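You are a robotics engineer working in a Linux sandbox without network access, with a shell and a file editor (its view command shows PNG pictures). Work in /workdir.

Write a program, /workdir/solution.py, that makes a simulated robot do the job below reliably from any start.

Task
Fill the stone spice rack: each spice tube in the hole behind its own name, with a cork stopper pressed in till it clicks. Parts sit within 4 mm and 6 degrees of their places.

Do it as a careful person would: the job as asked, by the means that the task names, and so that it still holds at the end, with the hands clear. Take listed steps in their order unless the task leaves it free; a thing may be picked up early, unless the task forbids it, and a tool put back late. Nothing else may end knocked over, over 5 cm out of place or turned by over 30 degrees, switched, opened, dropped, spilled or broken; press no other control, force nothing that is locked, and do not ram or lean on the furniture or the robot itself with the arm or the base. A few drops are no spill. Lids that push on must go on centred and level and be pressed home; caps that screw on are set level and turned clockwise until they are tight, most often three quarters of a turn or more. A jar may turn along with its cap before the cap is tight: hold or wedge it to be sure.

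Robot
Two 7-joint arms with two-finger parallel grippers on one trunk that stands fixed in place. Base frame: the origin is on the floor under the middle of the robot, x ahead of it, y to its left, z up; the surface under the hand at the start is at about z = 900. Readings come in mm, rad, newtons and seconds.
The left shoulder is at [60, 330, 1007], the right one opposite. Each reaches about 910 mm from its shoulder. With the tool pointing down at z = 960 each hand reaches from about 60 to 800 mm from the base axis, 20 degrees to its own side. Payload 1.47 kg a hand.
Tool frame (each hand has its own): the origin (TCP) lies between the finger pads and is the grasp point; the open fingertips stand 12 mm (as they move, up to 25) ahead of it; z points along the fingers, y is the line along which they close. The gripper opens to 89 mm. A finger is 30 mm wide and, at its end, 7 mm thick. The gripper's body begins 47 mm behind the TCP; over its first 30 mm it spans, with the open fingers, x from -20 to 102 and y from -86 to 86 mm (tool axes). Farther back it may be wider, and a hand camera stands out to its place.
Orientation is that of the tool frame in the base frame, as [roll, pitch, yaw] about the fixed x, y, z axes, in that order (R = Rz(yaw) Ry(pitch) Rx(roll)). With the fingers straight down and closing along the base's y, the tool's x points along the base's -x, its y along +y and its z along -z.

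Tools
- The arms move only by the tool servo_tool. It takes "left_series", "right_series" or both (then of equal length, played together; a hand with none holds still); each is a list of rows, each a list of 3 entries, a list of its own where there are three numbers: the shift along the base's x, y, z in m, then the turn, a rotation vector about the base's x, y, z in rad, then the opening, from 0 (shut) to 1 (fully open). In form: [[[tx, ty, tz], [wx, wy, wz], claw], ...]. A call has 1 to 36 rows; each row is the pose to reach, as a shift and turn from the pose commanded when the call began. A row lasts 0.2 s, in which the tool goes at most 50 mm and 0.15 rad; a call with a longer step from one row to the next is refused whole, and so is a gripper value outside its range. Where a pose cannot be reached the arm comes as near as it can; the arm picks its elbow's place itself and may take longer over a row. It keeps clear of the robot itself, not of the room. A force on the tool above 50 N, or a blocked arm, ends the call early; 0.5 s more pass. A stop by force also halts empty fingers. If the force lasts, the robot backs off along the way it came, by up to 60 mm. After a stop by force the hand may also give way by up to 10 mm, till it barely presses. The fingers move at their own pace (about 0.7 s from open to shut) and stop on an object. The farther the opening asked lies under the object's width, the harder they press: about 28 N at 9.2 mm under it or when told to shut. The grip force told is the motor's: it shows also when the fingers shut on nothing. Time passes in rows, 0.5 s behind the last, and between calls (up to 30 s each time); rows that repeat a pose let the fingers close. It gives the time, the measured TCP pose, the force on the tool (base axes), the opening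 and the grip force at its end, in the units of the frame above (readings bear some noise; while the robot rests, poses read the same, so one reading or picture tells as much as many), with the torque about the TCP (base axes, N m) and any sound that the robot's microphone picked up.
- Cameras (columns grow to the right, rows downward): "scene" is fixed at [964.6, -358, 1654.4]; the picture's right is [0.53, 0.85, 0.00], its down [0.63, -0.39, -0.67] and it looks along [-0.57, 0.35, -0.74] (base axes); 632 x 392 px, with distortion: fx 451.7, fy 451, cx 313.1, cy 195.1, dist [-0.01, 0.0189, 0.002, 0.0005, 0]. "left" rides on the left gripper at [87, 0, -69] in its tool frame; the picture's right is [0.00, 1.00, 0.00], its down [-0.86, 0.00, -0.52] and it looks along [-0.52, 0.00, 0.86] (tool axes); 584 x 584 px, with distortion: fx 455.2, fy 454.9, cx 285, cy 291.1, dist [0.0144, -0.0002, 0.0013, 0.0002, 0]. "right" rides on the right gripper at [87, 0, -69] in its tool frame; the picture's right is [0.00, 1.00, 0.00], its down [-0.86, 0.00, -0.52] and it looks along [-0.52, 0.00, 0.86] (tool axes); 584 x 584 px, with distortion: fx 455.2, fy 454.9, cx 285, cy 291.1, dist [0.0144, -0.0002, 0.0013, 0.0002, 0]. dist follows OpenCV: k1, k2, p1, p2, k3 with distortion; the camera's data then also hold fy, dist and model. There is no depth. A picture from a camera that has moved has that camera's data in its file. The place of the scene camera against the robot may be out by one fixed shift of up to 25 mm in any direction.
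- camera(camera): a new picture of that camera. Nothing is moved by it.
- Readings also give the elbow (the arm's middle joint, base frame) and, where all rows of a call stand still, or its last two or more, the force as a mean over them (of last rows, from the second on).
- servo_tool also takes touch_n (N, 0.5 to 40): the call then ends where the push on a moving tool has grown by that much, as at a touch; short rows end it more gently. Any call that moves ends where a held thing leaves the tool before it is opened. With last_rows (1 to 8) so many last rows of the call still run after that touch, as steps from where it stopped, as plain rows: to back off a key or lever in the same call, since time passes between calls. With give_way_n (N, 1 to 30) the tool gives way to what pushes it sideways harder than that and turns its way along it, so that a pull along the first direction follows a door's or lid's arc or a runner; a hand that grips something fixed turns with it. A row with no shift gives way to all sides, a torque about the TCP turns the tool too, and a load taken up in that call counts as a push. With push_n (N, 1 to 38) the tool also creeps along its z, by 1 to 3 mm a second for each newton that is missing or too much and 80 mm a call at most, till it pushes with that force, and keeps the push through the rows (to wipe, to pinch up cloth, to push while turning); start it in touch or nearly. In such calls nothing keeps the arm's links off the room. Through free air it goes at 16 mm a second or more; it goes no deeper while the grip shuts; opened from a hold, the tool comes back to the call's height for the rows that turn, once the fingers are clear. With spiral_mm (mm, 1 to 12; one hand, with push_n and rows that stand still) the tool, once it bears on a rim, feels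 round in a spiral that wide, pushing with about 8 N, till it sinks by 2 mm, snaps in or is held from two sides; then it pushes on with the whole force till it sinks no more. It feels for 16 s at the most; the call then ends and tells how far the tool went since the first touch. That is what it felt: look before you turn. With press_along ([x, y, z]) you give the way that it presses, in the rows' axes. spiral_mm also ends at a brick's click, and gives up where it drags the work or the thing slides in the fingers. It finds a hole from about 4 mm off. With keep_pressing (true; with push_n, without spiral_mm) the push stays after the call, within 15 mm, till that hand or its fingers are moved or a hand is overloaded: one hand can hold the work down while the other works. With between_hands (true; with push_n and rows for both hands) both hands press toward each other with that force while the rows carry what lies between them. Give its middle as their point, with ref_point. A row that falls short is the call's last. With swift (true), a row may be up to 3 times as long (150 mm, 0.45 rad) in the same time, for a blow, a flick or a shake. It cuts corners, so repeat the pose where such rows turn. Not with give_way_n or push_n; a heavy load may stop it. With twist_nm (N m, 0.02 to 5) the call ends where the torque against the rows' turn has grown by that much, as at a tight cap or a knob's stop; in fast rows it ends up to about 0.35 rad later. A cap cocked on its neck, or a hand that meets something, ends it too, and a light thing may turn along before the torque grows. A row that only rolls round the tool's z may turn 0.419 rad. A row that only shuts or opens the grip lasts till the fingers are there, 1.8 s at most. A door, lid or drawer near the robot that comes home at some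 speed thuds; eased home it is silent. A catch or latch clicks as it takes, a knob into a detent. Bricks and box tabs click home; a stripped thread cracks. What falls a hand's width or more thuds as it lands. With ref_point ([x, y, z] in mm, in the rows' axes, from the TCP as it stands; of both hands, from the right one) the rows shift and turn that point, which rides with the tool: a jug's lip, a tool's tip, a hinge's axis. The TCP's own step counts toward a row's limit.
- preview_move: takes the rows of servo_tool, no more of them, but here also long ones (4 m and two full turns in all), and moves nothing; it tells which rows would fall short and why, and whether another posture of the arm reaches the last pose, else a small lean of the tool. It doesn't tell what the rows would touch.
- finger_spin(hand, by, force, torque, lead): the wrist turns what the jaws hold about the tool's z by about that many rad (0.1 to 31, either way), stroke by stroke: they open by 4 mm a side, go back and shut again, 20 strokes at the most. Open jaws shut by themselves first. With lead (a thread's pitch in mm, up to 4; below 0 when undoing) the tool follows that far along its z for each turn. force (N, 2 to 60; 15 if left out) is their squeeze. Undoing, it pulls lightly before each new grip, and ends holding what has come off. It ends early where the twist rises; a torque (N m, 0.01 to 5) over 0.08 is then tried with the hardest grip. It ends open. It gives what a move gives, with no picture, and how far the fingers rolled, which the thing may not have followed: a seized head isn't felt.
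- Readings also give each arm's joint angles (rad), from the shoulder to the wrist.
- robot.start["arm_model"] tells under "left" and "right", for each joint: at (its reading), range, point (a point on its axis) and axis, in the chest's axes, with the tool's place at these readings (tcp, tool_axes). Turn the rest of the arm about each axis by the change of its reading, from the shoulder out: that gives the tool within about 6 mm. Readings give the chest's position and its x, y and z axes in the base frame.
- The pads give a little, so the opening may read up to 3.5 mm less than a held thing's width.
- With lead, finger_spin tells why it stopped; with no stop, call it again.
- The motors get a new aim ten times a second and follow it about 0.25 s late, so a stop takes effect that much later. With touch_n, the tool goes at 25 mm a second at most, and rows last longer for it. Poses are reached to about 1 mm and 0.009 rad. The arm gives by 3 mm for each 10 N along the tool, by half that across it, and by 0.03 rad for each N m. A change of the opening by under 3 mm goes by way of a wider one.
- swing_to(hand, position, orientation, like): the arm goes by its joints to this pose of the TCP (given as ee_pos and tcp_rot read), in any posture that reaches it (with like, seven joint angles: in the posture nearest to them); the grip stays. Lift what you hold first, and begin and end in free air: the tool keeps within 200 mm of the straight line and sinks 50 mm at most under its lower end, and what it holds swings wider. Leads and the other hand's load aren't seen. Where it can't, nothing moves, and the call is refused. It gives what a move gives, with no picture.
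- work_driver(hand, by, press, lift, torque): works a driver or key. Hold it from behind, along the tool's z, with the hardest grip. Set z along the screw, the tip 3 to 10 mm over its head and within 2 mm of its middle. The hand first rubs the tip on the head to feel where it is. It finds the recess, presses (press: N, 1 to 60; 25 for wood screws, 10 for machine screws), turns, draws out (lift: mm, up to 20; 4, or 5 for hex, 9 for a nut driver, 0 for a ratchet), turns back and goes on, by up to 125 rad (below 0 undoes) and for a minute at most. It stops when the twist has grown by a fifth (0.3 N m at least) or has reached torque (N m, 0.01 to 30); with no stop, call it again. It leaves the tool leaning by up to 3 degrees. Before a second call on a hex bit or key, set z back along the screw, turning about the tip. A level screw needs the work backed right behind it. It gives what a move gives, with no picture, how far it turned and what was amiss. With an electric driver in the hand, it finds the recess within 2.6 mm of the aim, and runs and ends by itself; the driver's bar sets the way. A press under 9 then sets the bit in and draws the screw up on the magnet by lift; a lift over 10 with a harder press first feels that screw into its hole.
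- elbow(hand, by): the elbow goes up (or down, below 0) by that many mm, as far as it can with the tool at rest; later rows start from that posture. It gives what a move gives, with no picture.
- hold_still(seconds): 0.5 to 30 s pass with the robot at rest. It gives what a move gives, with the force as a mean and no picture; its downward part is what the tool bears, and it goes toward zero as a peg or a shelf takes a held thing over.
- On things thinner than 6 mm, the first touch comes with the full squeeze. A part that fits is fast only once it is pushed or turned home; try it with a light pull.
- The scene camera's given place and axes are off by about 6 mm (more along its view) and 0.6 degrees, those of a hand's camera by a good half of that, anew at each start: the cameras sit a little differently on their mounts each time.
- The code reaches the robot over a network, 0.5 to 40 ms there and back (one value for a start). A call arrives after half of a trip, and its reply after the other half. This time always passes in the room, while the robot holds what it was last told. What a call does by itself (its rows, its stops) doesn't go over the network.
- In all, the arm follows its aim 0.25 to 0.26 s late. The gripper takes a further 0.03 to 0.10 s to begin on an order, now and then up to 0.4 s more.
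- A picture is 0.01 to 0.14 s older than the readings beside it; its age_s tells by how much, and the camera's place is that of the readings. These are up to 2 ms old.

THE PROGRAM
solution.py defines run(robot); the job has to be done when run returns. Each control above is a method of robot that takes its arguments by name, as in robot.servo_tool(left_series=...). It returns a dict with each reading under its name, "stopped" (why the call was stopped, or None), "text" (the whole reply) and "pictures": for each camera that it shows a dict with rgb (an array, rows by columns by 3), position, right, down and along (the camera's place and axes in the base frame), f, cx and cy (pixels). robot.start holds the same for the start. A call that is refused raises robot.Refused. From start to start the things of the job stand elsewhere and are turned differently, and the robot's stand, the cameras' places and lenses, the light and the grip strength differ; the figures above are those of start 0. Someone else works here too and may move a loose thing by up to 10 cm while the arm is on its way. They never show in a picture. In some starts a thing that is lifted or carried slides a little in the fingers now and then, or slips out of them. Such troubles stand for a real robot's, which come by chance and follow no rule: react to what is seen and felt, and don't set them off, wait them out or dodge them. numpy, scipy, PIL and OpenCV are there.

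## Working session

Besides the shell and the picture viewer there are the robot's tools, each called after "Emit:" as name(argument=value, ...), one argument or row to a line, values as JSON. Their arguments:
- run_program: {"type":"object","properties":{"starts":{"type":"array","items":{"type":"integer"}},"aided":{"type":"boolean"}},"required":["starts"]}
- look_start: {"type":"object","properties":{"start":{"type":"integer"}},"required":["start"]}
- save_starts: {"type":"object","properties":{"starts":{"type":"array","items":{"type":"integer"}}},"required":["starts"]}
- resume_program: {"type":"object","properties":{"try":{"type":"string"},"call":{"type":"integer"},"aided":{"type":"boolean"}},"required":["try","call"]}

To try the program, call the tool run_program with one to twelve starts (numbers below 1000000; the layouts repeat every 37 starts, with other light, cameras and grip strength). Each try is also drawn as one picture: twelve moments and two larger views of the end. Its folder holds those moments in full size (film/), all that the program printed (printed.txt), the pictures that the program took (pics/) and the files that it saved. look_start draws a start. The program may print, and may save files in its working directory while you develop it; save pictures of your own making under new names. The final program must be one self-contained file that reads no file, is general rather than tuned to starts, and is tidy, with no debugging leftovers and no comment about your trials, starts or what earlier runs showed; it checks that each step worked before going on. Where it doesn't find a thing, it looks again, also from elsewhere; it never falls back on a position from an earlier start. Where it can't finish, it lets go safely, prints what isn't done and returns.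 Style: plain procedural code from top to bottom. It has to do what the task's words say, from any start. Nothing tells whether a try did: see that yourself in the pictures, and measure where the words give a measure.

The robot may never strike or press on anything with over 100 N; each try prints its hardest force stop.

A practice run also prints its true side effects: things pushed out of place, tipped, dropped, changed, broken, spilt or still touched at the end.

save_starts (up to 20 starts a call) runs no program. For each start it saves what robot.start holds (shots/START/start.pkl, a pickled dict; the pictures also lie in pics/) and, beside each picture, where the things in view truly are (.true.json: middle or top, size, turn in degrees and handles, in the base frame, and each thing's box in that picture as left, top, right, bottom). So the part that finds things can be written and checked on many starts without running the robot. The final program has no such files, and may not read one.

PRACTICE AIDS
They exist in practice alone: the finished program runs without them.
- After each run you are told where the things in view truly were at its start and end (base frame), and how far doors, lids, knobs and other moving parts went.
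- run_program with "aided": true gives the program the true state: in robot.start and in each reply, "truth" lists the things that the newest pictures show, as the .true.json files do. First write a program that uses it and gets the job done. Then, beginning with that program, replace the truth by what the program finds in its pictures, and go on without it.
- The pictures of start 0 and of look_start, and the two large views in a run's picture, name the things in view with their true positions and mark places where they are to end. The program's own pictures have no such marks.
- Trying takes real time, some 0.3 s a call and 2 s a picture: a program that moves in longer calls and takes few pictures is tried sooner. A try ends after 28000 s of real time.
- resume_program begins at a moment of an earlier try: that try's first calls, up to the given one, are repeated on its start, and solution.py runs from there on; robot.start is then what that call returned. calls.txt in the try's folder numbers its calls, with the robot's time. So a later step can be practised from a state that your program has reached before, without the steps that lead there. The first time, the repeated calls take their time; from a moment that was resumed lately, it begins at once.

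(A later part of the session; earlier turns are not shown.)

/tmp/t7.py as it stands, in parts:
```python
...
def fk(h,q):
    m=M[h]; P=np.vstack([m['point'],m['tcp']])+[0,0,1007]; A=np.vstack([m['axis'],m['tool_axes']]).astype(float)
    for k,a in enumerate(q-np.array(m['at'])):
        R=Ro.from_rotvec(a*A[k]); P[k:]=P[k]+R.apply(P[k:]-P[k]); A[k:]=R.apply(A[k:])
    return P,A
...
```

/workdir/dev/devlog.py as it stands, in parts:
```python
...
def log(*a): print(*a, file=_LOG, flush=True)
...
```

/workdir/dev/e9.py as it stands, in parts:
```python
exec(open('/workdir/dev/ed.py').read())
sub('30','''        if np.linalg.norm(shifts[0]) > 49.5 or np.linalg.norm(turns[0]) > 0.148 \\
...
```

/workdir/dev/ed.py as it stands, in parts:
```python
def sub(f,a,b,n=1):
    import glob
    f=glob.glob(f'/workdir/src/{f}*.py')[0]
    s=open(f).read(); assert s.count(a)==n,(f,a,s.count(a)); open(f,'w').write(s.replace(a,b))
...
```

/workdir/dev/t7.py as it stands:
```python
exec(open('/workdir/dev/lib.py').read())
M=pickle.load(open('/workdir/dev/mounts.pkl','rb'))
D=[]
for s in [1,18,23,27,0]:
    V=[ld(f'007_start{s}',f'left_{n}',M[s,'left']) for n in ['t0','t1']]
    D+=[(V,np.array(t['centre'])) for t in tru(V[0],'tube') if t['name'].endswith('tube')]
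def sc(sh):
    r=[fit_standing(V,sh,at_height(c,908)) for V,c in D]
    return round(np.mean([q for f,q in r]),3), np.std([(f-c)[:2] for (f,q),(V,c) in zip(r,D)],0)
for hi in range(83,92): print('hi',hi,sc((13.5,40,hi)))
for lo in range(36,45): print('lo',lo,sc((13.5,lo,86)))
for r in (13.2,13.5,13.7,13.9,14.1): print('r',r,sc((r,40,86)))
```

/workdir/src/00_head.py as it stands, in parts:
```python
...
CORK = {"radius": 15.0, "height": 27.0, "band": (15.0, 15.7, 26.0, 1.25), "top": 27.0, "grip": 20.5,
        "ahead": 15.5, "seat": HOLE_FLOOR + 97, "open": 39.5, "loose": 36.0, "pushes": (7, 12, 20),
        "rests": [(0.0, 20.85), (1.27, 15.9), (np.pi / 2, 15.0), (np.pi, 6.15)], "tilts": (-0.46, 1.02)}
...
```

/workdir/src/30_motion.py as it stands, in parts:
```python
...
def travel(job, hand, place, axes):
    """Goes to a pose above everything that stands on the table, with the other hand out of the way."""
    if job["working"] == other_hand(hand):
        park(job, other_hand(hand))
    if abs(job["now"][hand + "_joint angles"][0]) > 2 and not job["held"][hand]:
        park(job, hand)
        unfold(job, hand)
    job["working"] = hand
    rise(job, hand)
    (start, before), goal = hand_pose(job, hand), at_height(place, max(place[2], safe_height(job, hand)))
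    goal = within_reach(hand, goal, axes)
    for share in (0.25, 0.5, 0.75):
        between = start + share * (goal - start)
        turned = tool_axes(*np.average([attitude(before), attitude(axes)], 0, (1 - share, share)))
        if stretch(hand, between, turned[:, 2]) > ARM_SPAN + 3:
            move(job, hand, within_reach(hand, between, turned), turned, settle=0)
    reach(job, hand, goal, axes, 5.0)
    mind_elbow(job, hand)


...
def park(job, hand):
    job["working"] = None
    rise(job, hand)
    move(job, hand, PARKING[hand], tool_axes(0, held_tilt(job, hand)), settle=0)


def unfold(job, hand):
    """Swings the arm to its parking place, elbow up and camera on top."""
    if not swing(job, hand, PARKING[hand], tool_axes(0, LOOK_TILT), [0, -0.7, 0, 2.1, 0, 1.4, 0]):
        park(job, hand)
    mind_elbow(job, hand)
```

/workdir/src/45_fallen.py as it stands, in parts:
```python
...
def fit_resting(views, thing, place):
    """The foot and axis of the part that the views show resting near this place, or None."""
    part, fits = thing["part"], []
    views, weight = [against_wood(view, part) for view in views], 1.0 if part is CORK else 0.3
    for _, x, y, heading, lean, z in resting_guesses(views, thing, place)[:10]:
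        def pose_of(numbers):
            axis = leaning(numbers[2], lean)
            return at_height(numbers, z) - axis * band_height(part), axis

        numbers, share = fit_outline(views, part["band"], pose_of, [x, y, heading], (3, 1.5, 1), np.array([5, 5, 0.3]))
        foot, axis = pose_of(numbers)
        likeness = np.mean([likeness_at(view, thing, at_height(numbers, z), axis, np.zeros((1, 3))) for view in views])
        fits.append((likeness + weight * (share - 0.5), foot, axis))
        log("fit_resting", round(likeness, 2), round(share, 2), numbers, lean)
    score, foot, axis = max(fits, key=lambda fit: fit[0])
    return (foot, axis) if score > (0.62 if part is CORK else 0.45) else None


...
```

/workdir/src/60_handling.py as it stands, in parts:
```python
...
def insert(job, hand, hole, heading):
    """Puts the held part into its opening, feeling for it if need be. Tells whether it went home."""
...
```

Emit:
run_program(
  starts=[4,306],
  aided=true,
)

```text
start 4: the program ran to its end; ended at 565 s after 547 calls; force stops 0; side effects: none; picture: runs/020_start4/film.png
truly, at the start (base frame, mm): stone spice rack middle [546.0, -72.0, 919.0], turned 18.0 degrees; cinnamon tube middle [414.0, 125.0, 963.0], turned -113.0 degrees; cloves tube middle [471.0, 102.0, 963.0], turned -88.0 degrees; star anise tube middle [413.0, 173.0, 963.0], turned -63.0 degrees; cardamom tube middle [468.0, 198.0, 963.0], turned -113.0 degrees; orange peel tube middle [416.0, 77.0, 963.0], turned -88.0 degrees; allspice tube middle [470.0, 150.0, 963.0], turned -63.0 degrees; ginger tube middle [473.0, 55.0, 963.0], turned -113.0 degrees; cork stopper middle [415.0, -336.0, 913.0], turned -36.0 degrees; cork stopper middle [490.0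, -293.0, 913.0], turned -63.0 degrees; cork stopper middle [463.0, -499.0, 913.0], turned -65.0 degrees; cork stopper middle [408.0, -283.0, 913.0], turned -92.0 degrees; cork stopper middle [373.0, -430.0, 913.0], turned -64.0 degrees; cork stopper middle [574.0, -333.0, 913.0], turned -115.0 degrees; cork stopper middle [453.0, -401.0, 913.0], turned -111.0 degrees; tube carrier middle [442.0, 126.0, 915.0], turned -88.0 degrees
truly, at the end (base frame, mm): stone spice rack middle [546.0, -72.0, 919.0], turned 18.0 degrees; cinnamon tube middle [414.0, 125.0, 963.0], turned -113.0 degrees; cloves tube middle [471.0, 102.0, 963.0], turned -88.0 degrees; star anise tube middle [413.0, 173.0, 963.0], turned -63.0 degrees; cardamom tube middle [468.0, 198.0, 963.0], turned -113.0 degrees; orange peel tube middle [416.0, 77.0, 963.0], turned -88.0 degrees; allspice tube middle [470.0, 150.0, 963.0], turned -63.0 degrees; ginger tube middle [473.0, 55.0, 963.0], turned -113.0 degrees; cork stopper middle [415.0, -336.0, 913.0], turned -36.0 degrees; cork stopper middle [490.0, -293.0, 913.0], turned -63.0 degrees; cork stopper middle [463.0, -499.0, 913.0], turned -65.0 degrees; cork stopper middle [408.0, -283.0, 913.0], turned -92.0 degrees; cork stopper middle [373.0, -430.0, 913.0], turned -64.0 degrees; cork stopper middle [574.0, -333.0, 913.0], turned -115.0 degrees; cork stopper middle [453.0, -401.0, 913.0], turned -111.0 degrees; steel stock pot middle [670.0, -603.0, 976.0], turned 0.0 degrees

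start 306: the program ran to its end; ended at 564 s after 541 calls; force stops 0; side effects: none; picture: runs/020_start306/film.png
truly, at the start (base frame, mm): stone spice rack middle [623.0, -51.0, 919.0], turned 177.0 degrees; cinnamon tube middle [648.0, 231.0, 963.0], turned -113.0 degrees; cloves tube middle [705.0, 209.0, 963.0], turned -88.0 degrees; star anise tube middle [647.0, 279.0, 963.0], turned -63.0 degrees; cardamom tube middle [702.0, 305.0, 963.0], turned -113.0 degrees; orange peel tube middle [650.0, 183.0, 963.0], turned -88.0 degrees; allspice tube middle [704.0, 257.0, 963.0], turned -63.0 degrees; ginger tube middle [706.0, 161.0, 963.0], turned -113.0 degrees; cork stopper middle [528.0, -205.0, 913.0], turned -73.0 degrees; cork stopper middle [586.0, -289.0, 913.0], turned 23.0 degrees; cork stopper middle [481.0, -413.0, 913.0], turned -91.0 degrees; cork stopper middle [700.0, -298.0, 913.0], turned -16.0 degrees; cork stopper middle [725.0, -425.0, 913.0], turned -67.0 degrees; cork stopper middle [652.0, -234.0, 913.0], turned -111.0 degrees; cork stopper middle [648.0, -310.0, 913.0], turned 168.0 degrees
truly, at the end (base frame, mm): stone spice rack middle [623.0, -51.0, 919.0], turned 177.0 degrees; cinnamon tube middle [648.0, 231.0, 963.0], turned -113.0 degrees; cloves tube middle [705.0, 209.0, 963.0], turned -88.0 degrees; star anise tube middle [647.0, 279.0, 963.0], turned -63.0 degrees; cardamom tube middle [702.0, 305.0, 963.0], turned -113.0 degrees; orange peel tube middle [650.0, 183.0, 963.0], turned -88.0 degrees; allspice tube middle [704.0, 257.0, 963.0], turned -63.0 degrees; ginger tube middle [706.0, 161.0, 963.0], turned -113.0 degrees; cork stopper middle [528.0, -205.0, 913.0], turned -73.0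 degrees; cork stopper middle [586.0, -289.0, 913.0], turned 23.0 degrees; cork stopper middle [481.0, -413.0, 913.0], turned -91.0 degrees; cork stopper middle [700.0, -298.0, 913.0], turned -16.0 degrees; cork stopper middle [725.0, -425.0, 913.0], turned -67.0 degrees; cork stopper middle [652.0, -234.0, 913.0], turned -111.0 degrees; cork stopper middle [648.0, -310.0, 913.0], turned 168.0 degrees; tube carrier middle [676.0, 232.0, 915.0], turned -88.0 degrees
```

```bash
cd /workdir && grep -c leant runs/020*/log.txt; grep -h SETBACK runs/020*/log.txt; cat > /tmp/t8.py <<'E'
import sys; sys.path.insert(0,'/tmp')
from t7 import *
tot=[]
for d in sorted(glob.glob(f'runs/{sys.argv[1]}*')):
  for hh,h in (('l','left'),('r','right')):
    R=[]
    for l in open(d+'/log.txt'):
        m=re.match(r'  #(\d+) t([\d.]+) (\w+) '+hh+r' .*?(\[[^]]*\]) (\[[^]]*\]) F .* g ([\d.]+) el \[([^]]*)\] q \[([^]]*)\](.*)',l)
        if m: R.append((int(m[1]),float(m[2]),m[3],np.array(m[4][1:-1].split(),float),np.array(m[7].split(),int),np.array(m[8].split(),float),m[9]))
    S=[]
    for a,b in zip(R,R[1:]):
        if b[2]=='swing':
            P=fk(h,a[5])[0]; T=np.array([fk(h,a[5]+s*(b[5]-a[5]))[0][7]-P[7] for s in np.linspace(0,1,9)])
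            S.append((round(T[:,2].min()),round(np.linalg.norm(T,axis=1).max()),d[5:],b[0],round(a[3][2]),a[4][1].item(),b[4][1].item(),a[5][:3],b[5][:3],round(b[1]-a[1],1)))
    tot+=S
    print(d[5:],hh,'top y',sorted(abs(r[4][1].item()) for r in R)[-4:],'max q3',max(abs(r[5][2]) for r in R), 'swings',len(S), 'of',len(R))
for s in sorted(tot,key=lambda s:-s[1])[:10]: print(*s)
E
python /tmp/t8.py 020
python - <<'E'
import pickle,numpy as np
o=pickle.load(open('/tmp/t39.pkl','rb'))
for w in (0.3,0.5,0.7,1.0):
    F=[];T=[];wrong=0
    for x in o:
        b=max(x[10],key=lambda a:a[1]+w*a[2]); s=b[1]+w*(b[2]-0.5)
        if x[4]<0: F.append(s)
        else:
            T.append(s); wrong+=abs(np.degrees(b[4])-x[4])>25
            b0=max(x[10],key=lambda a:a[1]+a[2]); wrong+=100*(abs((b[3][2]-b0[3][2]+np.pi)%(2*np.pi)-np.pi)>0.3 and 0<b[4]<3)
    print(w,np.sort(F)[-3:].round(3),np.sort(T)[:3].round(3),wrong)
E
```

```text
runs/020_start306/log.txt:0
runs/020_start4/log.txt:0
020_start306 l top y [369, 371, 373, 375] max q3 1.12 swings 7 of 252
020_start306 r top y [373, 374, 385, 390] max q3 1.19 swings 9 of 289
020_start4 l top y [373, 384, 394, 401] max q3 1.18 swings 12 of 259
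020_start4 r top y [375, 378, 378, 395] max q3 1.63 swings 9 of 288
0 48 020_start4 443 1160 -264 -307 [-1.4  -0.2   1.61] [ 0.85  0.03 -0.52] 3.3
-18 19 020_start306 409 1181 -301 -281 [-0.31  0.13  1.18] [ 1.03  0.06 -0.27] 2.5
0 17 020_start306 196 1160 257 308 [-0.75 -0.26  1.12] [ 0.06 -0.11  0.46] 1.7
0 12 020_start306 423 1166 -390 -322 [ 0.71 -0.35 -0.58] [-0.1  -0.28  0.07] 2.4
0 9 020_start4 461 1110 -374 -313 [ 0.44 -0.3  -0.5 ] [-0.29 -0.26  0.17] 2.4
0 8 020_start4 173 1110 373 317 [ 0.49 -0.34 -0.39] [-0.11 -0.32  0.16] 2.2
-5 8 020_start4 455 1110 -378 -326 [ 0.93 -0.29 -0.51] [ 0.18 -0.25  0.13] 1.6
-4 8 020_start4 535 1110 -367 -320 [ 0.38 -0.48 -0.07] [ 0.02 -0.48  0.22] 1.2
-7 7 020_start4 159 1160 326 308 [-0.76  0.08  1.17] [ 0.42  0.03 -0.07] 2.4
-1 6 020_start306 223 1124 373 333 [ 0.84 -0.32 -0.32] [ 0.27 -0.31  0.15] 1.4
0.3 [0.533 0.546 0.548] [0.637 0.654 0.663] 200
0.5 [0.575 0.59  0.6  ] [0.65  0.675 0.685] 100
0.7 [0.617 0.634 0.652] [0.646 0.671 0.679] 100
1.0 [0.68 0.7  0.73] [0.64 0.64 0.65] 0
```

```bash
cd /workdir && cat > /tmp/e4.py <<'E'
exec(open('dev/ed.py').read())
sub('45','fits.append((likeness + weight * (share - 0.5), foot, axis))','fits.append((likeness + weight * share, likeness + 0.3 * (share - 0.5), foot, axis))')
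sub('45','''    score, foot, axis = max(fits, key=lambda fit: fit[0])
    return (foot, axis) if score > (0.62 if part is CORK else 0.45) else None''','''    _, certainty, foot, axis = max(fits, key=lambda fit: fit[0])
    return (foot, axis) if certainty > (0.59 if part is CORK else 0.45) else None''')
sub('30','''    if abs(job["now"][hand + "_joint angles"][0]) > 2 and not job["held"][hand]:
        park(job, hand)
        unfold(job, hand)
''','')
E
python /tmp/e4.py; sed -n '/^def travel/,$p' src/30_motion.py; python dev/build.py; rm -rf /tmp/src_021; cp -r src /tmp/src_021
```

```text
def travel(job, hand, place, axes):
    """Goes to a pose above everything that stands on the table, with the other hand out of the way."""
    if job["working"] == other_hand(hand):
        park(job, other_hand(hand))
    job["working"] = hand
    rise(job, hand)
    (start, before), goal = hand_pose(job, hand), at_height(place, max(place[2], safe_height(job, hand)))
    goal = within_reach(hand, goal, axes)
    for share in (0.25, 0.5, 0.75):
        between = start + share * (goal - start)
        turned = tool_axes(*np.average([attitude(before), attitude(axes)], 0, (1 - share, share)))
        if stretch(hand, between, turned[:, 2]) > ARM_SPAN + 3:
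            move(job, hand, within_reach(hand, between, turned), turned, settle=0)
    reach(job, hand, goal, axes, 5.0)
    mind_elbow(job, hand)


def swing(job, hand, place, axes, angles):
    """Takes the arm by its joints to this pose, in the posture nearest to these angles. Tells whether it went."""
    try:
        order(job, "swing_to", hand=hand, position=place.tolist(), like=list(map(float, angles)),
              orientation=Rotation.from_matrix(axes).as_euler("xyz").tolist())
    except job["robot"].Refused:
        return False
    return True


def arm_bearing(job, hand):
    """The way from the shoulder to the wrist, seen from above."""
    place, axes = hand_pose(job, hand)
    return bearing(hand, place - WRIST_BEHIND * axes[:, 2])


def elbow_aside(job, hand):
    """How far the elbow has swung outward from over the line from shoulder to wrist."""
    outward = flat(arm_bearing(job, hand) + SIDES[hand] * np.pi / 2)
    return (job["now"][hand + "_elbow"] - SHOULDERS[hand]) @ outward


def tuck_elbow(job, hand):
    """Untwists the shoulder and puts the elbow just inside that line; for a wide swing the hand goes up first."""
    angles = job["now"][hand + "_joint angles"]
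    lean, lift = angles[1] * np.cos(angles[2]), np.outer((0.5, 1), 50 * UP)
    inward, wide = 0.35 * np.sign(lean), abs(angles[2]) > 1
    if wide:
        play(job, hand, lift, 0 * lift)
    swing(job, hand, *hand_pose(job, hand), [inward - SIDES[hand] * arm_bearing(job, hand), lean, -inward, *angles[3:]])
    if wide:
        play(job, hand, -lift, 0 * lift)


def mind_elbow(job, hand):
    """Keeps the elbow high and close to the robot, since there may be a wall beside it."""
    place, axes = hand_pose(job, hand)
    if abs(elbow_aside(job, hand)) > 110 and place[2] > FREE_HEIGHT - 60:
        order(job, "elbow", hand=hand, by=150)
    far_out = abs(job["now"][hand + "_elbow"][1]) > ELBOW_ASIDE - 45 and elbow_aside(job, hand) > -20
    if (far_out or abs(job["now"][hand + "_joint angles"][2]) > 1) and place[2] > safe_height(job, hand) - 15 \
            and stretch(hand, place + 50 * UP, axes[:, 2]) < ARM_SPAN - 25:
        tuck_elbow(job, hand)


def park(job, hand):
    job["working"] = None
    rise(job, hand)
    move(job, hand, PARKING[hand], tool_axes(0, held_tilt(job, hand)), settle=0)


def unfold(job, hand):
    """Swings the arm to its parking place, elbow up and camera on top."""
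    if not swing(job, hand, PARKING[hand], tool_axes(0, LOOK_TILT), [0, -0.7, 0, 2.1, 0, 1.4, 0]):
        park(job, hand)
    mind_elbow(job, hand)
1962 lines
```

Emit:
run_program(
  starts=[411,415,417,407,409,419,421,423,425,431,435,441],
  aided=true,
)

```text
start 411: the program ran to its end; ended at 681 s after 629 calls; force stops 0; side effects: none; picture: runs/021_start411/film.png
truly, at the start (base frame, mm): stone spice rack middle [546.0, -72.0, 919.0], turned 18.0 degrees; cinnamon tube middle [414.0, 125.0, 963.0], turned -113.0 degrees; cloves tube middle [471.0, 102.0, 963.0], turned -88.0 degrees; star anise tube middle [413.0, 173.0, 963.0], turned -63.0 degrees; cardamom tube middle [468.0, 198.0, 963.0], turned -113.0 degrees; orange peel tube middle [416.0, 77.0, 963.0], turned -88.0 degrees; allspice tube middle [470.0, 150.0, 963.0], turned -63.0 degrees; ginger tube middle [473.0, 55.0, 963.0], turned -113.0 degrees; cork stopper middle [415.0, -336.0, 913.0], turned -36.0 degrees; cork stopper middle [490.0, -293.0, 913.0], turned -63.0 degrees; cork stopper middle [463.0, -499.0, 913.0], turned -65.0 degrees; cork stopper middle [408.0, -283.0, 913.0], turned -92.0 degrees; cork stopper middle [373.0, -430.0, 913.0], turned -64.0 degrees; cork stopper middle [574.0, -333.0, 913.0], turned -115.0 degrees; cork stopper middle [453.0, -401.0, 913.0], turned -111.0 degrees; tube carrier middle [442.0, 126.0, 915.0], turned -88.0 degrees
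truly, at the end (base frame, mm): stone spice rack middle [546.0, -72.0, 919.0], turned 18.0 degrees; cinnamon tube middle [419.0, -99.0, 963.0], turned -133.0 degrees; cloves tube middle [460.0, -85.0, 963.0], turned -40.0 degrees; star anise tube middle [500.0, -72.0, 963.0], turned 0.0 degrees; cardamom tube middle [541.0, -59.0, 963.0], turned -114.0 degrees; orange peel tube middle [584.0, -46.0, 963.0], turned -128.0 degrees; allspice tube middle [624.0, -32.0, 963.0], turned -115.0 degrees; ginger tube middle [665.0, -19.0, 963.0], turned -169.0 degrees; cork stopper middle [500.0, -72.0, 1019.0], turned 44.0 degrees; cork stopper middle [624.0, -32.0, 1019.0], turned -49.0 degrees; cork stopper middle [584.0, -46.0, 1019.0], turned -17.0 degrees; cork stopper middle [460.0, -85.0, 1019.0], turned -113.0 degrees; cork stopper middle [419.0, -99.0, 1019.0], turned 48.0 degrees; cork stopper middle [665.0, -19.0, 1019.0], turned -88.0 degrees; cork stopper middle [541.0, -59.0, 1019.0], turned -71.0 degrees; steel stock pot middle [670.0, -603.0, 976.0], turned 0.0 degrees
The rack is filled and corked.

start 415: the program ran to its end; ended at 754 s after 630 calls; force stops 0; side effects: none; picture: runs/021_start415/film.png
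truly, at the start (base frame, mm): stone spice rack middle [713.0, -72.0, 919.0], turned -2.0 degrees; cinnamon tube middle [513.0, 82.0, 963.0], turned -116.0 degrees; cloves tube middle [569.0, 58.0, 963.0], turned -91.0 degrees; star anise tube middle [514.0, 130.0, 963.0], turned -66.0 degrees; cardamom tube middle [570.0, 154.0, 963.0], turned -116.0 degrees; orange peel tube middle [513.0, 34.0, 963.0], turned -91.0 degrees; allspice tube middle [569.0, 106.0, 963.0], turned -66.0 degrees; ginger tube middle [568.0, 10.0, 963.0], turned -116.0 degrees; cork stopper middle [494.0, -258.0, 913.0], turned -56.0 degrees; cork stopper middle [525.0, -357.0, 913.0], turned 1.0 degrees; cork stopper middle [474.0, -462.0, 913.0], turned -69.0 degrees; cork stopper middle [570.0, -229.0, 913.0], turned -68.0 degrees; cork stopper middle [558.0, -420.0, 913.0], turned -62.0 degrees; cork stopper middle [580.0, -354.0, 913.0], turned -45.0 degrees; cork stopper middle [736.0, -275.0, 913.0], turned -111.0 degrees; tube carrier middle [541.0, 82.0, 915.0], turned -91.0 degrees
truly, at the end (base frame, mm): stone spice rack middle [713.0, -72.0, 919.0], turned -2.0 degrees; cinnamon tube middle [585.0, -53.0, 963.0], turned -148.0 degrees; cloves tube middle [629.0, -54.0, 963.0], turned -90.0 degrees; star anise tube middle [671.0, -57.0, 963.0], turned -141.0 degrees; cardamom tube middle [714.0, -59.0, 963.0], turned -153.0 degrees; orange peel tube middle [756.0, -59.0, 963.0], turned -147.0 degrees; allspice tube middle [799.0, -62.0, 963.0], turned -10.0 degrees; ginger tube middle [842.0, -63.0, 963.0], turned -176.0 degrees; cork stopper middle [629.0, -54.0, 1019.0], turned -51.0 degrees; cork stopper middle [585.0, -53.0, 1019.0], turned 22.0 degrees; cork stopper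 middle [671.0, -57.0, 1019.0], turned -39.0 degrees; cork stopper middle [799.0, -62.0, 1019.0], turned -64.0 degrees; cork stopper middle [756.0, -59.0, 1019.0], turned -39.0 degrees; cork stopper middle [714.0, -59.0, 1019.0], turned -29.0 degrees; cork stopper middle [842.0, -63.0, 1019.0], turned -102.0 degrees; tube carrier middle [541.0, 82.0, 915.0], turned -91.0 degrees
The rack is filled and corked.

start 417: the program ran to its end; ended at 700 s after 591 calls; force stops 0; side effects: none; picture: runs/021_start417/film.png
truly, at the start (base frame, mm): stone spice rack middle [623.0, -51.0, 919.0], turned 177.0 degrees; cinnamon tube middle [648.0, 231.0, 963.0], turned -113.0 degrees; cloves tube middle [705.0, 209.0, 963.0], turned -88.0 degrees; star anise tube middle [647.0, 279.0, 963.0], turned -63.0 degrees; cardamom tube middle [702.0, 305.0, 963.0], turned -113.0 degrees; orange peel tube middle [650.0, 183.0, 963.0], turned -88.0 degrees; allspice tube middle [704.0, 257.0, 963.0], turned -63.0 degrees; ginger tube middle [706.0, 161.0, 963.0], turned -113.0 degrees; cork stopper middle [528.0, -205.0, 913.0], turned -73.0 degrees; cork stopper middle [586.0, -289.0, 913.0], turned 23.0 degrees; cork stopper middle [481.0, -413.0, 913.0], turned -91.0 degrees; cork stopper middle [700.0, -298.0, 913.0], turned -16.0 degrees; cork stopper middle [725.0, -425.0, 913.0], turned -67.0 degrees; cork stopper middle [652.0, -234.0, 913.0], turned -111.0 degrees; cork stopper middle [648.0, -310.0, 913.0], turned 168.0 degrees
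truly, at the end (base frame, mm): stone spice rack middle [623.0, -51.0, 919.0], turned 177.0 degrees; cinnamon tube middle [751.0, -72.0, 963.0], turned -146.0 degrees; cloves tube middle [709.0, -69.0, 963.0], turned -14.0 degrees; star anise tube middle [665.0, -68.0, 963.0], turned -76.0 degrees; cardamom tube middle [623.0, -66.0, 963.0], turned -65.0 degrees; orange peel tube middle [580.0, -62.0, 963.0], turned -92.0 degrees; allspice tube middle [536.0, -60.0, 963.0], turned -71.0 degrees; ginger tube middle [493.0, -59.0, 963.0], turned -114.0 degrees; cork stopper middle [751.0, -72.0, 1019.0], turned -49.0 degrees; cork stopper middle [536.0, -60.0, 1019.0], turned 30.0 degrees; cork stopper middle [580.0, -62.0, 1019.0], turned -65.0 degrees; cork stopper middle [623.0, -66.0, 1019.0], turned -3.0 degrees; cork stopper middle [493.0, -59.0, 1019.0], turned -27.0 degrees; cork stopper middle [665.0, -68.0, 1019.0], turned -108.0 degrees; cork stopper middle [709.0, -69.0, 1019.0], turned -180.0 degrees; tube carrier middle [676.0, 232.0, 915.0], turned -88.0 degrees
The rack is filled and corked.

start 407: the program ran to its end; ended at 760 s after 668 calls; force stops 0; side effects: none; picture: runs/021_start407/film.png
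truly, at the start (base frame, mm): stone spice rack middle [518.0, 7.0, 919.0], turned -162.0 degrees; cinnamon tube middle [491.0, 252.0, 963.0], turned -114.0 degrees; cloves tube middle [547.0, 229.0, 963.0], turned -89.0 degrees; star anise tube middle [490.0, 300.0, 963.0], turned -64.0 degrees; cardamom tube middle [546.0, 325.0, 963.0], turned -114.0 degrees; orange peel tube middle [491.0, 204.0, 963.0], turned -89.0 degrees; allspice tube middle [546.0, 277.0, 963.0], turned -64.0 degrees; ginger tube middle [548.0, 181.0, 963.0], turned -114.0 degrees; cork stopper middle [391.0, -132.0, 913.0], turned -53.0 degrees; cork stopper middle [377.0, -273.0, 913.0], turned -99.0 degrees; cork stopper middle [483.0, -411.0, 913.0], turned -56.0 degrees; cork stopper middle [487.0, -254.0, 913.0], turned -78.0 degrees; cork stopper middle [374.0, -327.0, 913.0], turned -109.0 degrees; cork stopper middle [572.0, -199.0, 913.0], turned -69.0 degrees; cork stopper middle [615.0, -276.0, 913.0], turned -114.0 degrees; tube carrier middle [519.0, 253.0, 915.0], turned -89.0 degrees
truly, at the end (base frame, mm): stone spice rack middle [518.0, 7.0, 919.0], turned -162.0 degrees; cinnamon tube middle [643.0, 34.0, 963.0], turned -82.0 degrees; cloves tube middle [604.0, 20.0, 963.0], turned 2.0 degrees; star anise tube middle [562.0, 6.0, 963.0], turned -56.0 degrees; cardamom tube middle [521.0, -6.0, 963.0], turned -48.0 degrees; orange peel tube middle [481.0, -21.0, 963.0], turned -65.0 degrees; allspice tube middle [440.0, -32.0, 963.0], turned -38.0 degrees; ginger tube middle [400.0, -46.0, 963.0], turned -146.0 degrees; cork stopper middle [521.0, -6.0, 1019.0], turned -49.0 degrees; cork stopper middle [481.0, -21.0, 1019.0], turned -139.0 degrees; cork stopper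 middle [643.0, 34.0, 1019.0], turned -50.0 degrees; cork stopper middle [440.0, -32.0, 1019.0], turned -9.0 degrees; cork stopper middle [604.0, 20.0, 1019.0], turned -61.0 degrees; cork stopper middle [562.0, 6.0, 1019.0], turned -73.0 degrees; tube carrier middle [519.0, 253.0, 915.0], turned -89.0 degrees; steel stock pot middle [670.0, -503.0, 976.0], turned 0.0 degrees
Setback: a part is no longer where it was
The rack is filled and corked.

start 409: the program ran to its end; ended at 763 s after 656 calls; force stops 0; side effects: none; picture: runs/021_start409/film.png
truly, at the start (base frame, mm): stone spice rack middle [652.0, -58.0, 919.0], turned -42.0 degrees; cinnamon tube middle [633.0, 216.0, 963.0], turned -96.0 degrees; cloves tube middle [693.0, 212.0, 963.0], turned -71.0 degrees; star anise tube middle [617.0, 262.0, 963.0], turned -46.0 degrees; cardamom tube middle [662.0, 302.0, 963.0], turned -96.0 degrees; orange peel tube middle [648.0, 171.0, 963.0], turned -71.0 degrees; allspice tube middle [678.0, 257.0, 963.0], turned -46.0 degrees; ginger tube middle [709.0, 166.0, 963.0], turned -96.0 degrees; cork stopper middle [586.0, -254.0, 913.0], turned -58.0 degrees; cork stopper middle [485.0, -259.0, 913.0], turned 107.0 degrees; cork stopper middle [509.0, -443.0, 913.0], turned -88.0 degrees; cork stopper middle [545.0, -327.0, 913.0], turned -113.0 degrees; cork stopper middle [471.0, -390.0, 913.0], turned -98.0 degrees; cork stopper middle [744.0, -287.0, 913.0], turned 12.0 degrees; cork stopper middle [679.0, -246.0, 913.0], turned -97.0 degrees; tube carrier middle [659.0, 225.0, 915.0], turned -71.0 degrees
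truly, at the end (base frame, mm): stone spice rack middle [652.0, -58.0, 919.0], turned -42.0 degrees; cinnamon tube middle [565.0, 40.0, 963.0], turned -120.0 degrees; cloves tube middle [596.0, 9.0, 963.0], turned -95.0 degrees; star anise tube middle [628.0, -19.0, 963.0], turned -30.0 degrees; cardamom tube middle [662.0, -48.0, 963.0], turned -148.0 degrees; orange peel tube middle [693.0, -75.0, 963.0], turned 177.0 degrees; allspice tube middle [726.0, -106.0, 963.0], turned -26.0 degrees; ginger tube middle [758.0, -134.0, 963.0], turned -108.0 degrees; cork stopper middle [596.0, 9.0, 1019.0], turned -90.0 degrees; cork stopper middle [662.0, -48.0, 1019.0], turned 76.0 degrees; cork stopper middle [758.0, -134.0, 1019.0], turned -89.0 degrees; cork stopper middle [628.0, -19.0, 1019.0], turned -141.0 degrees; cork stopper middle [565.0, 40.0, 1019.0], turned -114.0 degrees; cork stopper middle [726.0, -106.0, 1019.0], turned -11.0 degrees; cork stopper middle [693.0, -75.0, 1019.0], turned -125.0 degrees; tube carrier middle [659.0, 225.0, 915.0], turned -71.0 degrees
The rack is filled and corked.

start 419: the program ran to its end; ended at 1386 s after 1113 calls; force stops 0; side effects: none; picture: runs/021_start419/film.png
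truly, at the start (base frame, mm): stone spice rack middle [572.0, -7.0, 919.0], turned -174.0 degrees; cinnamon tube middle [519.0, 157.0, 963.0], turned -87.0 degrees; cloves tube middle [579.0, 162.0, 963.0], turned -62.0 degrees; star anise tube middle [496.0, 200.0, 963.0], turned -37.0 degrees; cardamom tube middle [534.0, 247.0, 963.0], turned -87.0 degrees; orange peel tube middle [541.0, 115.0, 963.0], turned -62.0 degrees; allspice tube middle [557.0, 205.0, 963.0], turned -37.0 degrees; ginger tube middle [602.0, 120.0, 963.0], turned -87.0 degrees; cork stopper middle [491.0, -127.0, 913.0], turned -124.0 degrees; cork stopper middle [504.0, -192.0, 913.0], turned -86.0 degrees; cork stopper middle [433.0, -270.0, 913.0], turned -111.0 degrees; cork stopper middle [584.0, -169.0, 913.0], turned -81.0 degrees; cork stopper middle [470.0, -356.0, 913.0], turned -97.0 degrees; cork stopper middle [691.0, -159.0, 913.0], turned -117.0 degrees; cork stopper middle [721.0, -266.0, 913.0], turned -88.0 degrees; tube carrier middle [543.0, 170.0, 915.0], turned -62.0 degrees
truly, at the end (base frame, mm): stone spice rack middle [572.0, -7.0, 919.0], turned -174.0 degrees; cinnamon tube middle [701.0, -7.0, 963.0], turned -91.0 degrees; cloves tube middle [659.0, -12.0, 963.0], turned -5.0 degrees; star anise tube middle [616.0, -16.0, 963.0], turned -40.0 degrees; cardamom tube middle [573.0, -21.0, 963.0], turned -51.0 degrees; orange peel tube middle [531.0, -25.0, 963.0], turned -51.0 degrees; allspice tube middle [487.0, -31.0, 963.0], turned -30.0 degrees; ginger tube middle [445.0, -34.0, 963.0], turned -75.0 degrees; cork stopper middle [616.0, -16.0, 1019.0], turned -120.0 degrees; cork stopper middle [701.0, -7.0, 1019.0], turned -58.0 degrees; cork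 stopper middle [487.0, -31.0, 1019.0], turned -96.0 degrees; cork stopper middle [659.0, -12.0, 1019.0], turned -48.0 degrees; cork stopper middle [573.0, -21.0, 1019.0], turned -74.0 degrees; cork stopper middle [848.0, -265.0, 914.0], turned -121.0 degrees; cork stopper middle [531.0, -25.0, 1019.0], turned -53.0 degrees; tube carrier middle [543.0, 170.0, 915.0], turned -62.0 degrees
Setback: a part slipped out of the fingers
Setback: a part is no longer where it was
Setback: a part is missing
Setback: a part is no longer where it was
Setback: a part is missing
Setback: a part is no longer where it was
Setback: a part is missing
Not done: the ginger tube is not corked

start 421: the program ran to its end; ended at 753 s after 638 calls; force stops 0; side effects: none; picture: runs/021_start421/film.png
truly, at the start (base frame, mm): stone spice rack middle [625.0, 39.0, 919.0], turned -24.0 degrees; cinnamon tube middle [530.0, 385.0, 963.0], turned -122.0 degrees; cloves tube middle [583.0, 354.0, 963.0], turned -97.0 degrees; star anise tube middle [536.0, 432.0, 963.0], turned -72.0 degrees; cardamom tube middle [595.0, 449.0, 963.0], turned -122.0 degrees; orange peel tube middle [524.0, 337.0, 963.0], turned -97.0 degrees; allspice tube middle [589.0, 402.0, 963.0], turned -72.0 degrees; ginger tube middle [577.0, 306.0, 963.0], turned -122.0 degrees; cork stopper middle [468.0, -113.0, 913.0], turned -67.0 degrees; cork stopper middle [426.0, -262.0, 913.0], turned 38.0 degrees; cork stopper middle [479.0, -272.0, 913.0], turned -91.0 degrees; cork stopper middle [646.0, -131.0, 913.0], turned -84.0 degrees; cork stopper middle [530.0, -311.0, 913.0], turned -60.0 degrees; cork stopper middle [542.0, -201.0, 913.0], turned -37.0 degrees; cork stopper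 middle [633.0, -286.0, 913.0], turned -95.0 degrees; tube carrier middle [558.0, 381.0, 915.0], turned -97.0 degrees
truly, at the end (base frame, mm): stone spice rack middle [625.0, 39.0, 919.0], turned -24.0 degrees; cinnamon tube middle [514.0, 103.0, 963.0], turned -154.0 degrees; cloves tube middle [553.0, 87.0, 963.0], turned -117.0 degrees; star anise tube middle [592.0, 71.0, 963.0], turned -176.0 degrees; cardamom tube middle [630.0, 51.0, 963.0], turned -154.0 degrees; orange peel tube middle [670.0, 35.0, 963.0], turned -177.0 degrees; allspice tube middle [709.0, 17.0, 963.0], turned 147.0 degrees; ginger tube middle [748.0, -1.0, 963.0], turned 134.0 degrees; cork stopper middle [748.0, -1.0, 1019.0], turned -47.0 degrees; cork stopper middle [553.0, 87.0, 1019.0], turned 52.0 degrees; cork stopper middle [592.0, 71.0, 1019.0], turned -107.0 degrees; cork stopper middle [709.0, 17.0, 1019.0], turned -107.0 degrees; cork stopper middle [670.0, 35.0, 1019.0], turned -64.0 degrees; cork stopper middle [630.0, 51.0, 1019.0], turned -56.0 degrees; cork stopper middle [514.0, 103.0, 1019.0], turned -87.0 degrees; tube carrier middle [558.0, 382.0, 915.0], turned -97.0 degrees
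Setback: a part is no longer where it was
The rack is filled and corked.

start 423: the program ran to its end; ended at 673 s after 577 calls; force stops 0; side effects: none; picture: runs/021_start423/film.png
truly, at the start (base frame, mm): stone spice rack middle [669.0, 78.0, 919.0], turned 177.0 degrees; cinnamon tube middle [587.0, 269.0, 963.0], turned -100.0 degrees; cloves tube middle [647.0, 260.0, 963.0], turned -75.0 degrees; star anise tube middle [574.0, 316.0, 963.0], turned -50.0 degrees; cardamom tube middle [622.0, 353.0, 963.0], turned -100.0 degrees; orange peel tube middle [599.0, 223.0, 963.0], turned -75.0 degrees; allspice tube middle [635.0, 307.0, 963.0], turned -50.0 degrees; ginger tube middle [659.0, 214.0, 963.0], turned -100.0 degrees; cork stopper middle [648.0, -64.0, 913.0], turned -96.0 degrees; cork stopper middle [588.0, -122.0, 913.0], turned -125.0 degrees; cork stopper middle [580.0, -339.0, 913.0], turned -87.0 degrees; cork stopper middle [662.0, -117.0, 913.0], turned -80.0 degrees; cork stopper middle [605.0, -218.0, 913.0], turned -63.0 degrees; cork stopper middle [740.0, -117.0, 913.0], turned -90.0 degrees; cork stopper middle [726.0, -305.0, 913.0], turned 6.0 degrees; tube carrier middle [614.0, 276.0, 915.0], turned -75.0 degrees
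truly, at the end (base frame, mm): stone spice rack middle [669.0, 78.0, 919.0], turned 177.0 degrees; cinnamon tube middle [798.0, 57.0, 963.0], turned -124.0 degrees; cloves tube middle [755.0, 58.0, 963.0], turned -11.0 degrees; star anise tube middle [710.0, 62.0, 963.0], turned -62.0 degrees; cardamom tube middle [668.0, 64.0, 963.0], turned -73.0 degrees; orange peel tube middle [626.0, 67.0, 963.0], turned -80.0 degrees; allspice tube middle [582.0, 69.0, 963.0], turned -64.0 degrees; ginger tube middle [541.0, 72.0, 963.0], turned -104.0 degrees; cork stopper middle [755.0, 58.0, 1019.0], turned -76.0 degrees; cork stopper middle [710.0, 62.0, 1019.0], turned -103.0 degrees; cork stopper middle [582.0, 69.0, 1019.0], turned -66.0 degrees; cork stopper middle [668.0, 64.0, 1019.0], turned -64.0 degrees; cork stopper middle [798.0, 57.0, 1019.0], turned -34.0 degrees; cork stopper middle [626.0, 67.0, 1019.0], turned -91.0 degrees; cork stopper middle [541.0, 72.0, 1019.0], turned 62.0 degrees; tube carrier middle [614.0, 276.0, 915.0], turned -75.0 degrees
The rack is filled and corked.

start 425: the program ran to its end; ended at 693 s after 609 calls; force stops 0; side effects: none; picture: runs/021_start425/film.png
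truly, at the start (base frame, mm): stone spice rack middle [591.0, 61.0, 919.0], turned -136.0 degrees; cinnamon tube middle [446.0, 323.0, 963.0], turned -127.0 degrees; cloves tube middle [496.0, 288.0, 963.0], turned -102.0 degrees; star anise tube middle [456.0, 370.0, 963.0], turned -77.0 degrees; cardamom tube middle [515.0, 383.0, 963.0], turned -127.0 degrees; orange peel tube middle [436.0, 276.0, 963.0], turned -102.0 degrees; allspice tube middle [506.0, 336.0, 963.0], turned -77.0 degrees; ginger tube middle [486.0, 241.0, 963.0], turned -127.0 degrees; cork stopper middle [484.0, -120.0, 913.0], turned -82.0 degrees; cork stopper middle [414.0, -210.0, 913.0], turned -93.0 degrees; cork stopper middle [423.0, -284.0, 913.0], turned -104.0 degrees; cork stopper middle [613.0, -201.0, 913.0], turned 45.0 degrees; cork stopper middle [475.0, -209.0, 913.0], turned -61.0 degrees; cork stopper middle [538.0, -140.0, 913.0], turned -102.0 degrees; cork stopper middle [602.0, -111.0, 913.0], turned -65.0 degrees; tube carrier middle [473.0, 318.0, 915.0], turned -102.0 degrees
truly, at the end (base frame, mm): stone spice rack middle [591.0, 61.0, 919.0], turned -136.0 degrees; cinnamon tube middle [694.0, 141.0, 963.0], turned 177.0 degrees; cloves tube middle [663.0, 109.0, 963.0], turned 30.0 degrees; star anise tube middle [633.0, 80.0, 963.0], turned -57.0 degrees; cardamom tube middle [601.0, 49.0, 963.0], turned -171.0 degrees; orange peel tube middle [569.0, 20.0, 963.0], turned -58.0 degrees; allspice tube middle [539.0, -9.0, 963.0], turned -37.0 degrees; ginger tube middle [508.0, -40.0, 963.0], turned -150.0 degrees; cork stopper middle [601.0, 49.0, 1019.0], turned -42.0 degrees; cork stopper middle [694.0, 141.0, 1019.0], turned -16.0 degrees; cork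 stopper middle [539.0, -9.0, 1019.0], turned -80.0 degrees; cork stopper middle [508.0, -40.0, 1019.0], turned 92.0 degrees; cork stopper middle [663.0, 109.0, 1019.0], turned 18.0 degrees; cork stopper middle [633.0, 80.0, 1019.0], turned -47.0 degrees; cork stopper middle [569.0, 20.0, 1019.0], turned -40.0 degrees; tube carrier middle [473.0, 318.0, 915.0], turned -102.0 degrees
The rack is filled and corked.

start 431: the program ran to its end; ended at 705 s after 588 calls; force stops 0; side effects: none; picture: runs/021_start431/film.png
truly, at the start (base frame, mm): stone spice rack middle [635.0, -89.0, 919.0], turned 144.0 degrees; cinnamon tube middle [559.0, 167.0, 963.0], turned -114.0 degrees; cloves tube middle [616.0, 144.0, 963.0], turned -89.0 degrees; star anise tube middle [558.0, 215.0, 963.0], turned -64.0 degrees; cardamom tube middle [614.0, 240.0, 963.0], turned -114.0 degrees; orange peel tube middle [561.0, 119.0, 963.0], turned -89.0 degrees; allspice tube middle [615.0, 192.0, 963.0], turned -64.0 degrees; ginger tube middle [617.0, 96.0, 963.0], turned -114.0 degrees; cork stopper middle [506.0, -290.0, 913.0], turned 17.0 degrees; cork stopper middle [473.0, -361.0, 913.0], turned -89.0 degrees; cork stopper middle [580.0, -455.0, 913.0], turned -109.0 degrees; cork stopper middle [567.0, -283.0, 913.0], turned 86.0 degrees; cork stopper middle [710.0, -336.0, 913.0], turned -52.0 degrees; cork stopper middle [646.0, -293.0, 913.0], turned -75.0 degrees; cork stopper middle [735.0, -392.0, 913.0], turned -77.0 degrees
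truly, at the end (base frame, mm): stone spice rack middle [635.0, -89.0, 919.0], turned 144.0 degrees; cinnamon tube middle [730.0, -178.0, 963.0], turned -154.0 degrees; cloves tube middle [695.0, -152.0, 963.0], turned -27.0 degrees; star anise tube middle [660.0, -126.0, 963.0], turned -88.0 degrees; cardamom tube middle [626.0, -99.0, 963.0], turned -92.0 degrees; orange peel tube middle [591.0, -75.0, 963.0], turned -105.0 degrees; allspice tube middle [557.0, -48.0, 963.0], turned -89.0 degrees; ginger tube middle [522.0, -23.0, 963.0], turned -137.0 degrees; cork stopper middle [695.0, -152.0, 1019.0], turned -7.0 degrees; cork stopper middle [626.0, -99.0, 1019.0], turned -97.0 degrees; cork stopper middle [557.0, -48.0, 1019.0], turned -104.0 degrees; cork stopper middle [730.0, -178.0, 1019.0], turned 65.0 degrees; cork stopper middle [591.0, -75.0, 1019.0], turned -54.0 degrees; cork stopper middle [660.0, -126.0, 1019.0], turned -96.0 degrees; cork stopper middle [522.0, -23.0, 1019.0], turned -42.0 degrees; tube carrier middle [587.0, 167.0, 915.0], turned -89.0 degrees
The rack is filled and corked.

start 435: the program ran to its end; ended at 725 s after 612 calls; force stops 0; side effects: none; picture: runs/021_start435/film.png
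truly, at the start (base frame, mm): stone spice rack middle [616.0, 22.0, 919.0], turned 25.0 degrees; cinnamon tube middle [667.0, 333.0, 963.0], turned -131.0 degrees; cloves tube middle [715.0, 295.0, 963.0], turned -106.0 degrees; star anise tube middle [680.0, 380.0, 963.0], turned -81.0 degrees; cardamom tube middle [740.0, 388.0, 963.0], turned -131.0 degrees; orange peel tube middle [654.0, 287.0, 963.0], turned -106.0 degrees; allspice tube middle [727.0, 341.0, 963.0], turned -81.0 degrees; ginger tube middle [702.0, 249.0, 963.0], turned -131.0 degrees; cork stopper middle [608.0, -163.0, 913.0], turned 22.0 degrees; cork stopper middle [527.0, -164.0, 913.0], turned -86.0 degrees; cork stopper middle [480.0, -347.0, 913.0], turned 98.0 degrees; cork stopper middle [697.0, -184.0, 913.0], turned -123.0 degrees; cork stopper middle [514.0, -269.0, 913.0], turned -96.0 degrees; cork stopper middle [580.0, -226.0, 913.0], turned 81.0 degrees; cork stopper middle [601.0, -348.0, 913.0], turned -106.0 degrees
truly, at the end (base frame, mm): stone spice rack middle [616.0, 22.0, 919.0], turned 25.0 degrees; cinnamon tube middle [492.0, -18.0, 963.0], turned -171.0 degrees; cloves tube middle [533.0, -1.0, 963.0], turned -78.0 degrees; star anise tube middle [572.0, 16.0, 963.0], turned -144.0 degrees; cardamom tube middle [609.0, 35.0, 963.0], turned -116.0 degrees; orange peel tube middle [649.0, 54.0, 963.0], turned -146.0 degrees; allspice tube middle [689.0, 71.0, 963.0], turned -132.0 degrees; ginger tube middle [727.0, 89.0, 963.0], turned 141.0 degrees; cork stopper middle [727.0, 89.0, 1019.0], turned 62.0 degrees; cork stopper middle [689.0, 71.0, 1019.0], turned -34.0 degrees; cork stopper middle [533.0, -1.0, 1019.0], turned 134.0 degrees; cork stopper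 middle [609.0, 35.0, 1019.0], turned -104.0 degrees; cork stopper middle [572.0, 16.0, 1019.0], turned -68.0 degrees; cork stopper middle [649.0, 54.0, 1019.0], turned 132.0 degrees; cork stopper middle [492.0, -18.0, 1019.0], turned -90.0 degrees; tube carrier middle [694.0, 326.0, 915.0], turned -106.0 degrees
The rack is filled and corked.

start 441: the program ran to its end; ended at 740 s after 652 calls; force stops 0; side effects: none; picture: runs/021_start441/film.png
truly, at the start (base frame, mm): stone spice rack middle [557.0, -78.0, 919.0], turned -103.0 degrees; cinnamon tube middle [524.0, 215.0, 963.0], turned -84.0 degrees; cloves tube middle [584.0, 223.0, 963.0], turned -59.0 degrees; star anise tube middle [499.0, 256.0, 963.0], turned -34.0 degrees; cardamom tube middle [535.0, 306.0, 963.0], turned -84.0 degrees; orange peel tube middle [549.0, 174.0, 963.0], turned -59.0 degrees; allspice tube middle [559.0, 264.0, 963.0], turned -34.0 degrees; ginger tube middle [609.0, 182.0, 963.0], turned -84.0 degrees; cork stopper middle [418.0, -176.0, 913.0], turned -101.0 degrees; cork stopper middle [462.0, -295.0, 913.0], turned -136.0 degrees; cork stopper middle [486.0, -454.0, 913.0], turned 148.0 degrees; cork stopper middle [553.0, -272.0, 913.0], turned -98.0 degrees; cork stopper middle [654.0, -396.0, 913.0], turned -86.0 degrees; cork stopper middle [730.0, -193.0, 913.0], turned -85.0 degrees; cork stopper middle [663.0, -285.0, 913.0], turned -51.0 degrees; tube carrier middle [548.0, 229.0, 915.0], turned -59.0 degrees
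truly, at the end (base frame, mm): stone spice rack middle [557.0, -78.0, 919.0], turned -102.0 degrees; cinnamon tube middle [598.0, 45.0, 963.0], turned -96.0 degrees; cloves tube middle [590.0, 2.0, 963.0], turned -149.0 degrees; star anise tube middle [580.0, -40.0, 963.0], turned -89.0 degrees; cardamom tube middle [572.0, -81.0, 963.0], turned 164.0 degrees; orange peel tube middle [561.0, -124.0, 963.0], turned 121.0 degrees; allspice tube middle [552.0, -166.0, 963.0], turned -14.0 degrees; ginger tube middle [544.0, -208.0, 963.0], turned -107.0 degrees; cork stopper middle [598.0, 45.0, 1019.0], turned -121.0 degrees; cork stopper middle [572.0, -81.0, 1019.0], turned -81.0 degrees; cork stopper middle [580.0, -40.0, 1019.0], turned -135.0 degrees; cork stopper middle [552.0, -166.0, 1019.0], turned -102.0 degrees; cork stopper middle [544.0, -208.0, 1019.0], turned -5.0 degrees; cork stopper middle [561.0, -124.0, 1019.0], turned -19.0 degrees; cork stopper middle [590.0, 2.0, 1019.0], turned 2.0 degrees; tube carrier middle [548.0, 230.0, 915.0], turned -59.0 degrees
Setback: a part is no longer where it was
The rack is filled and corked.
```

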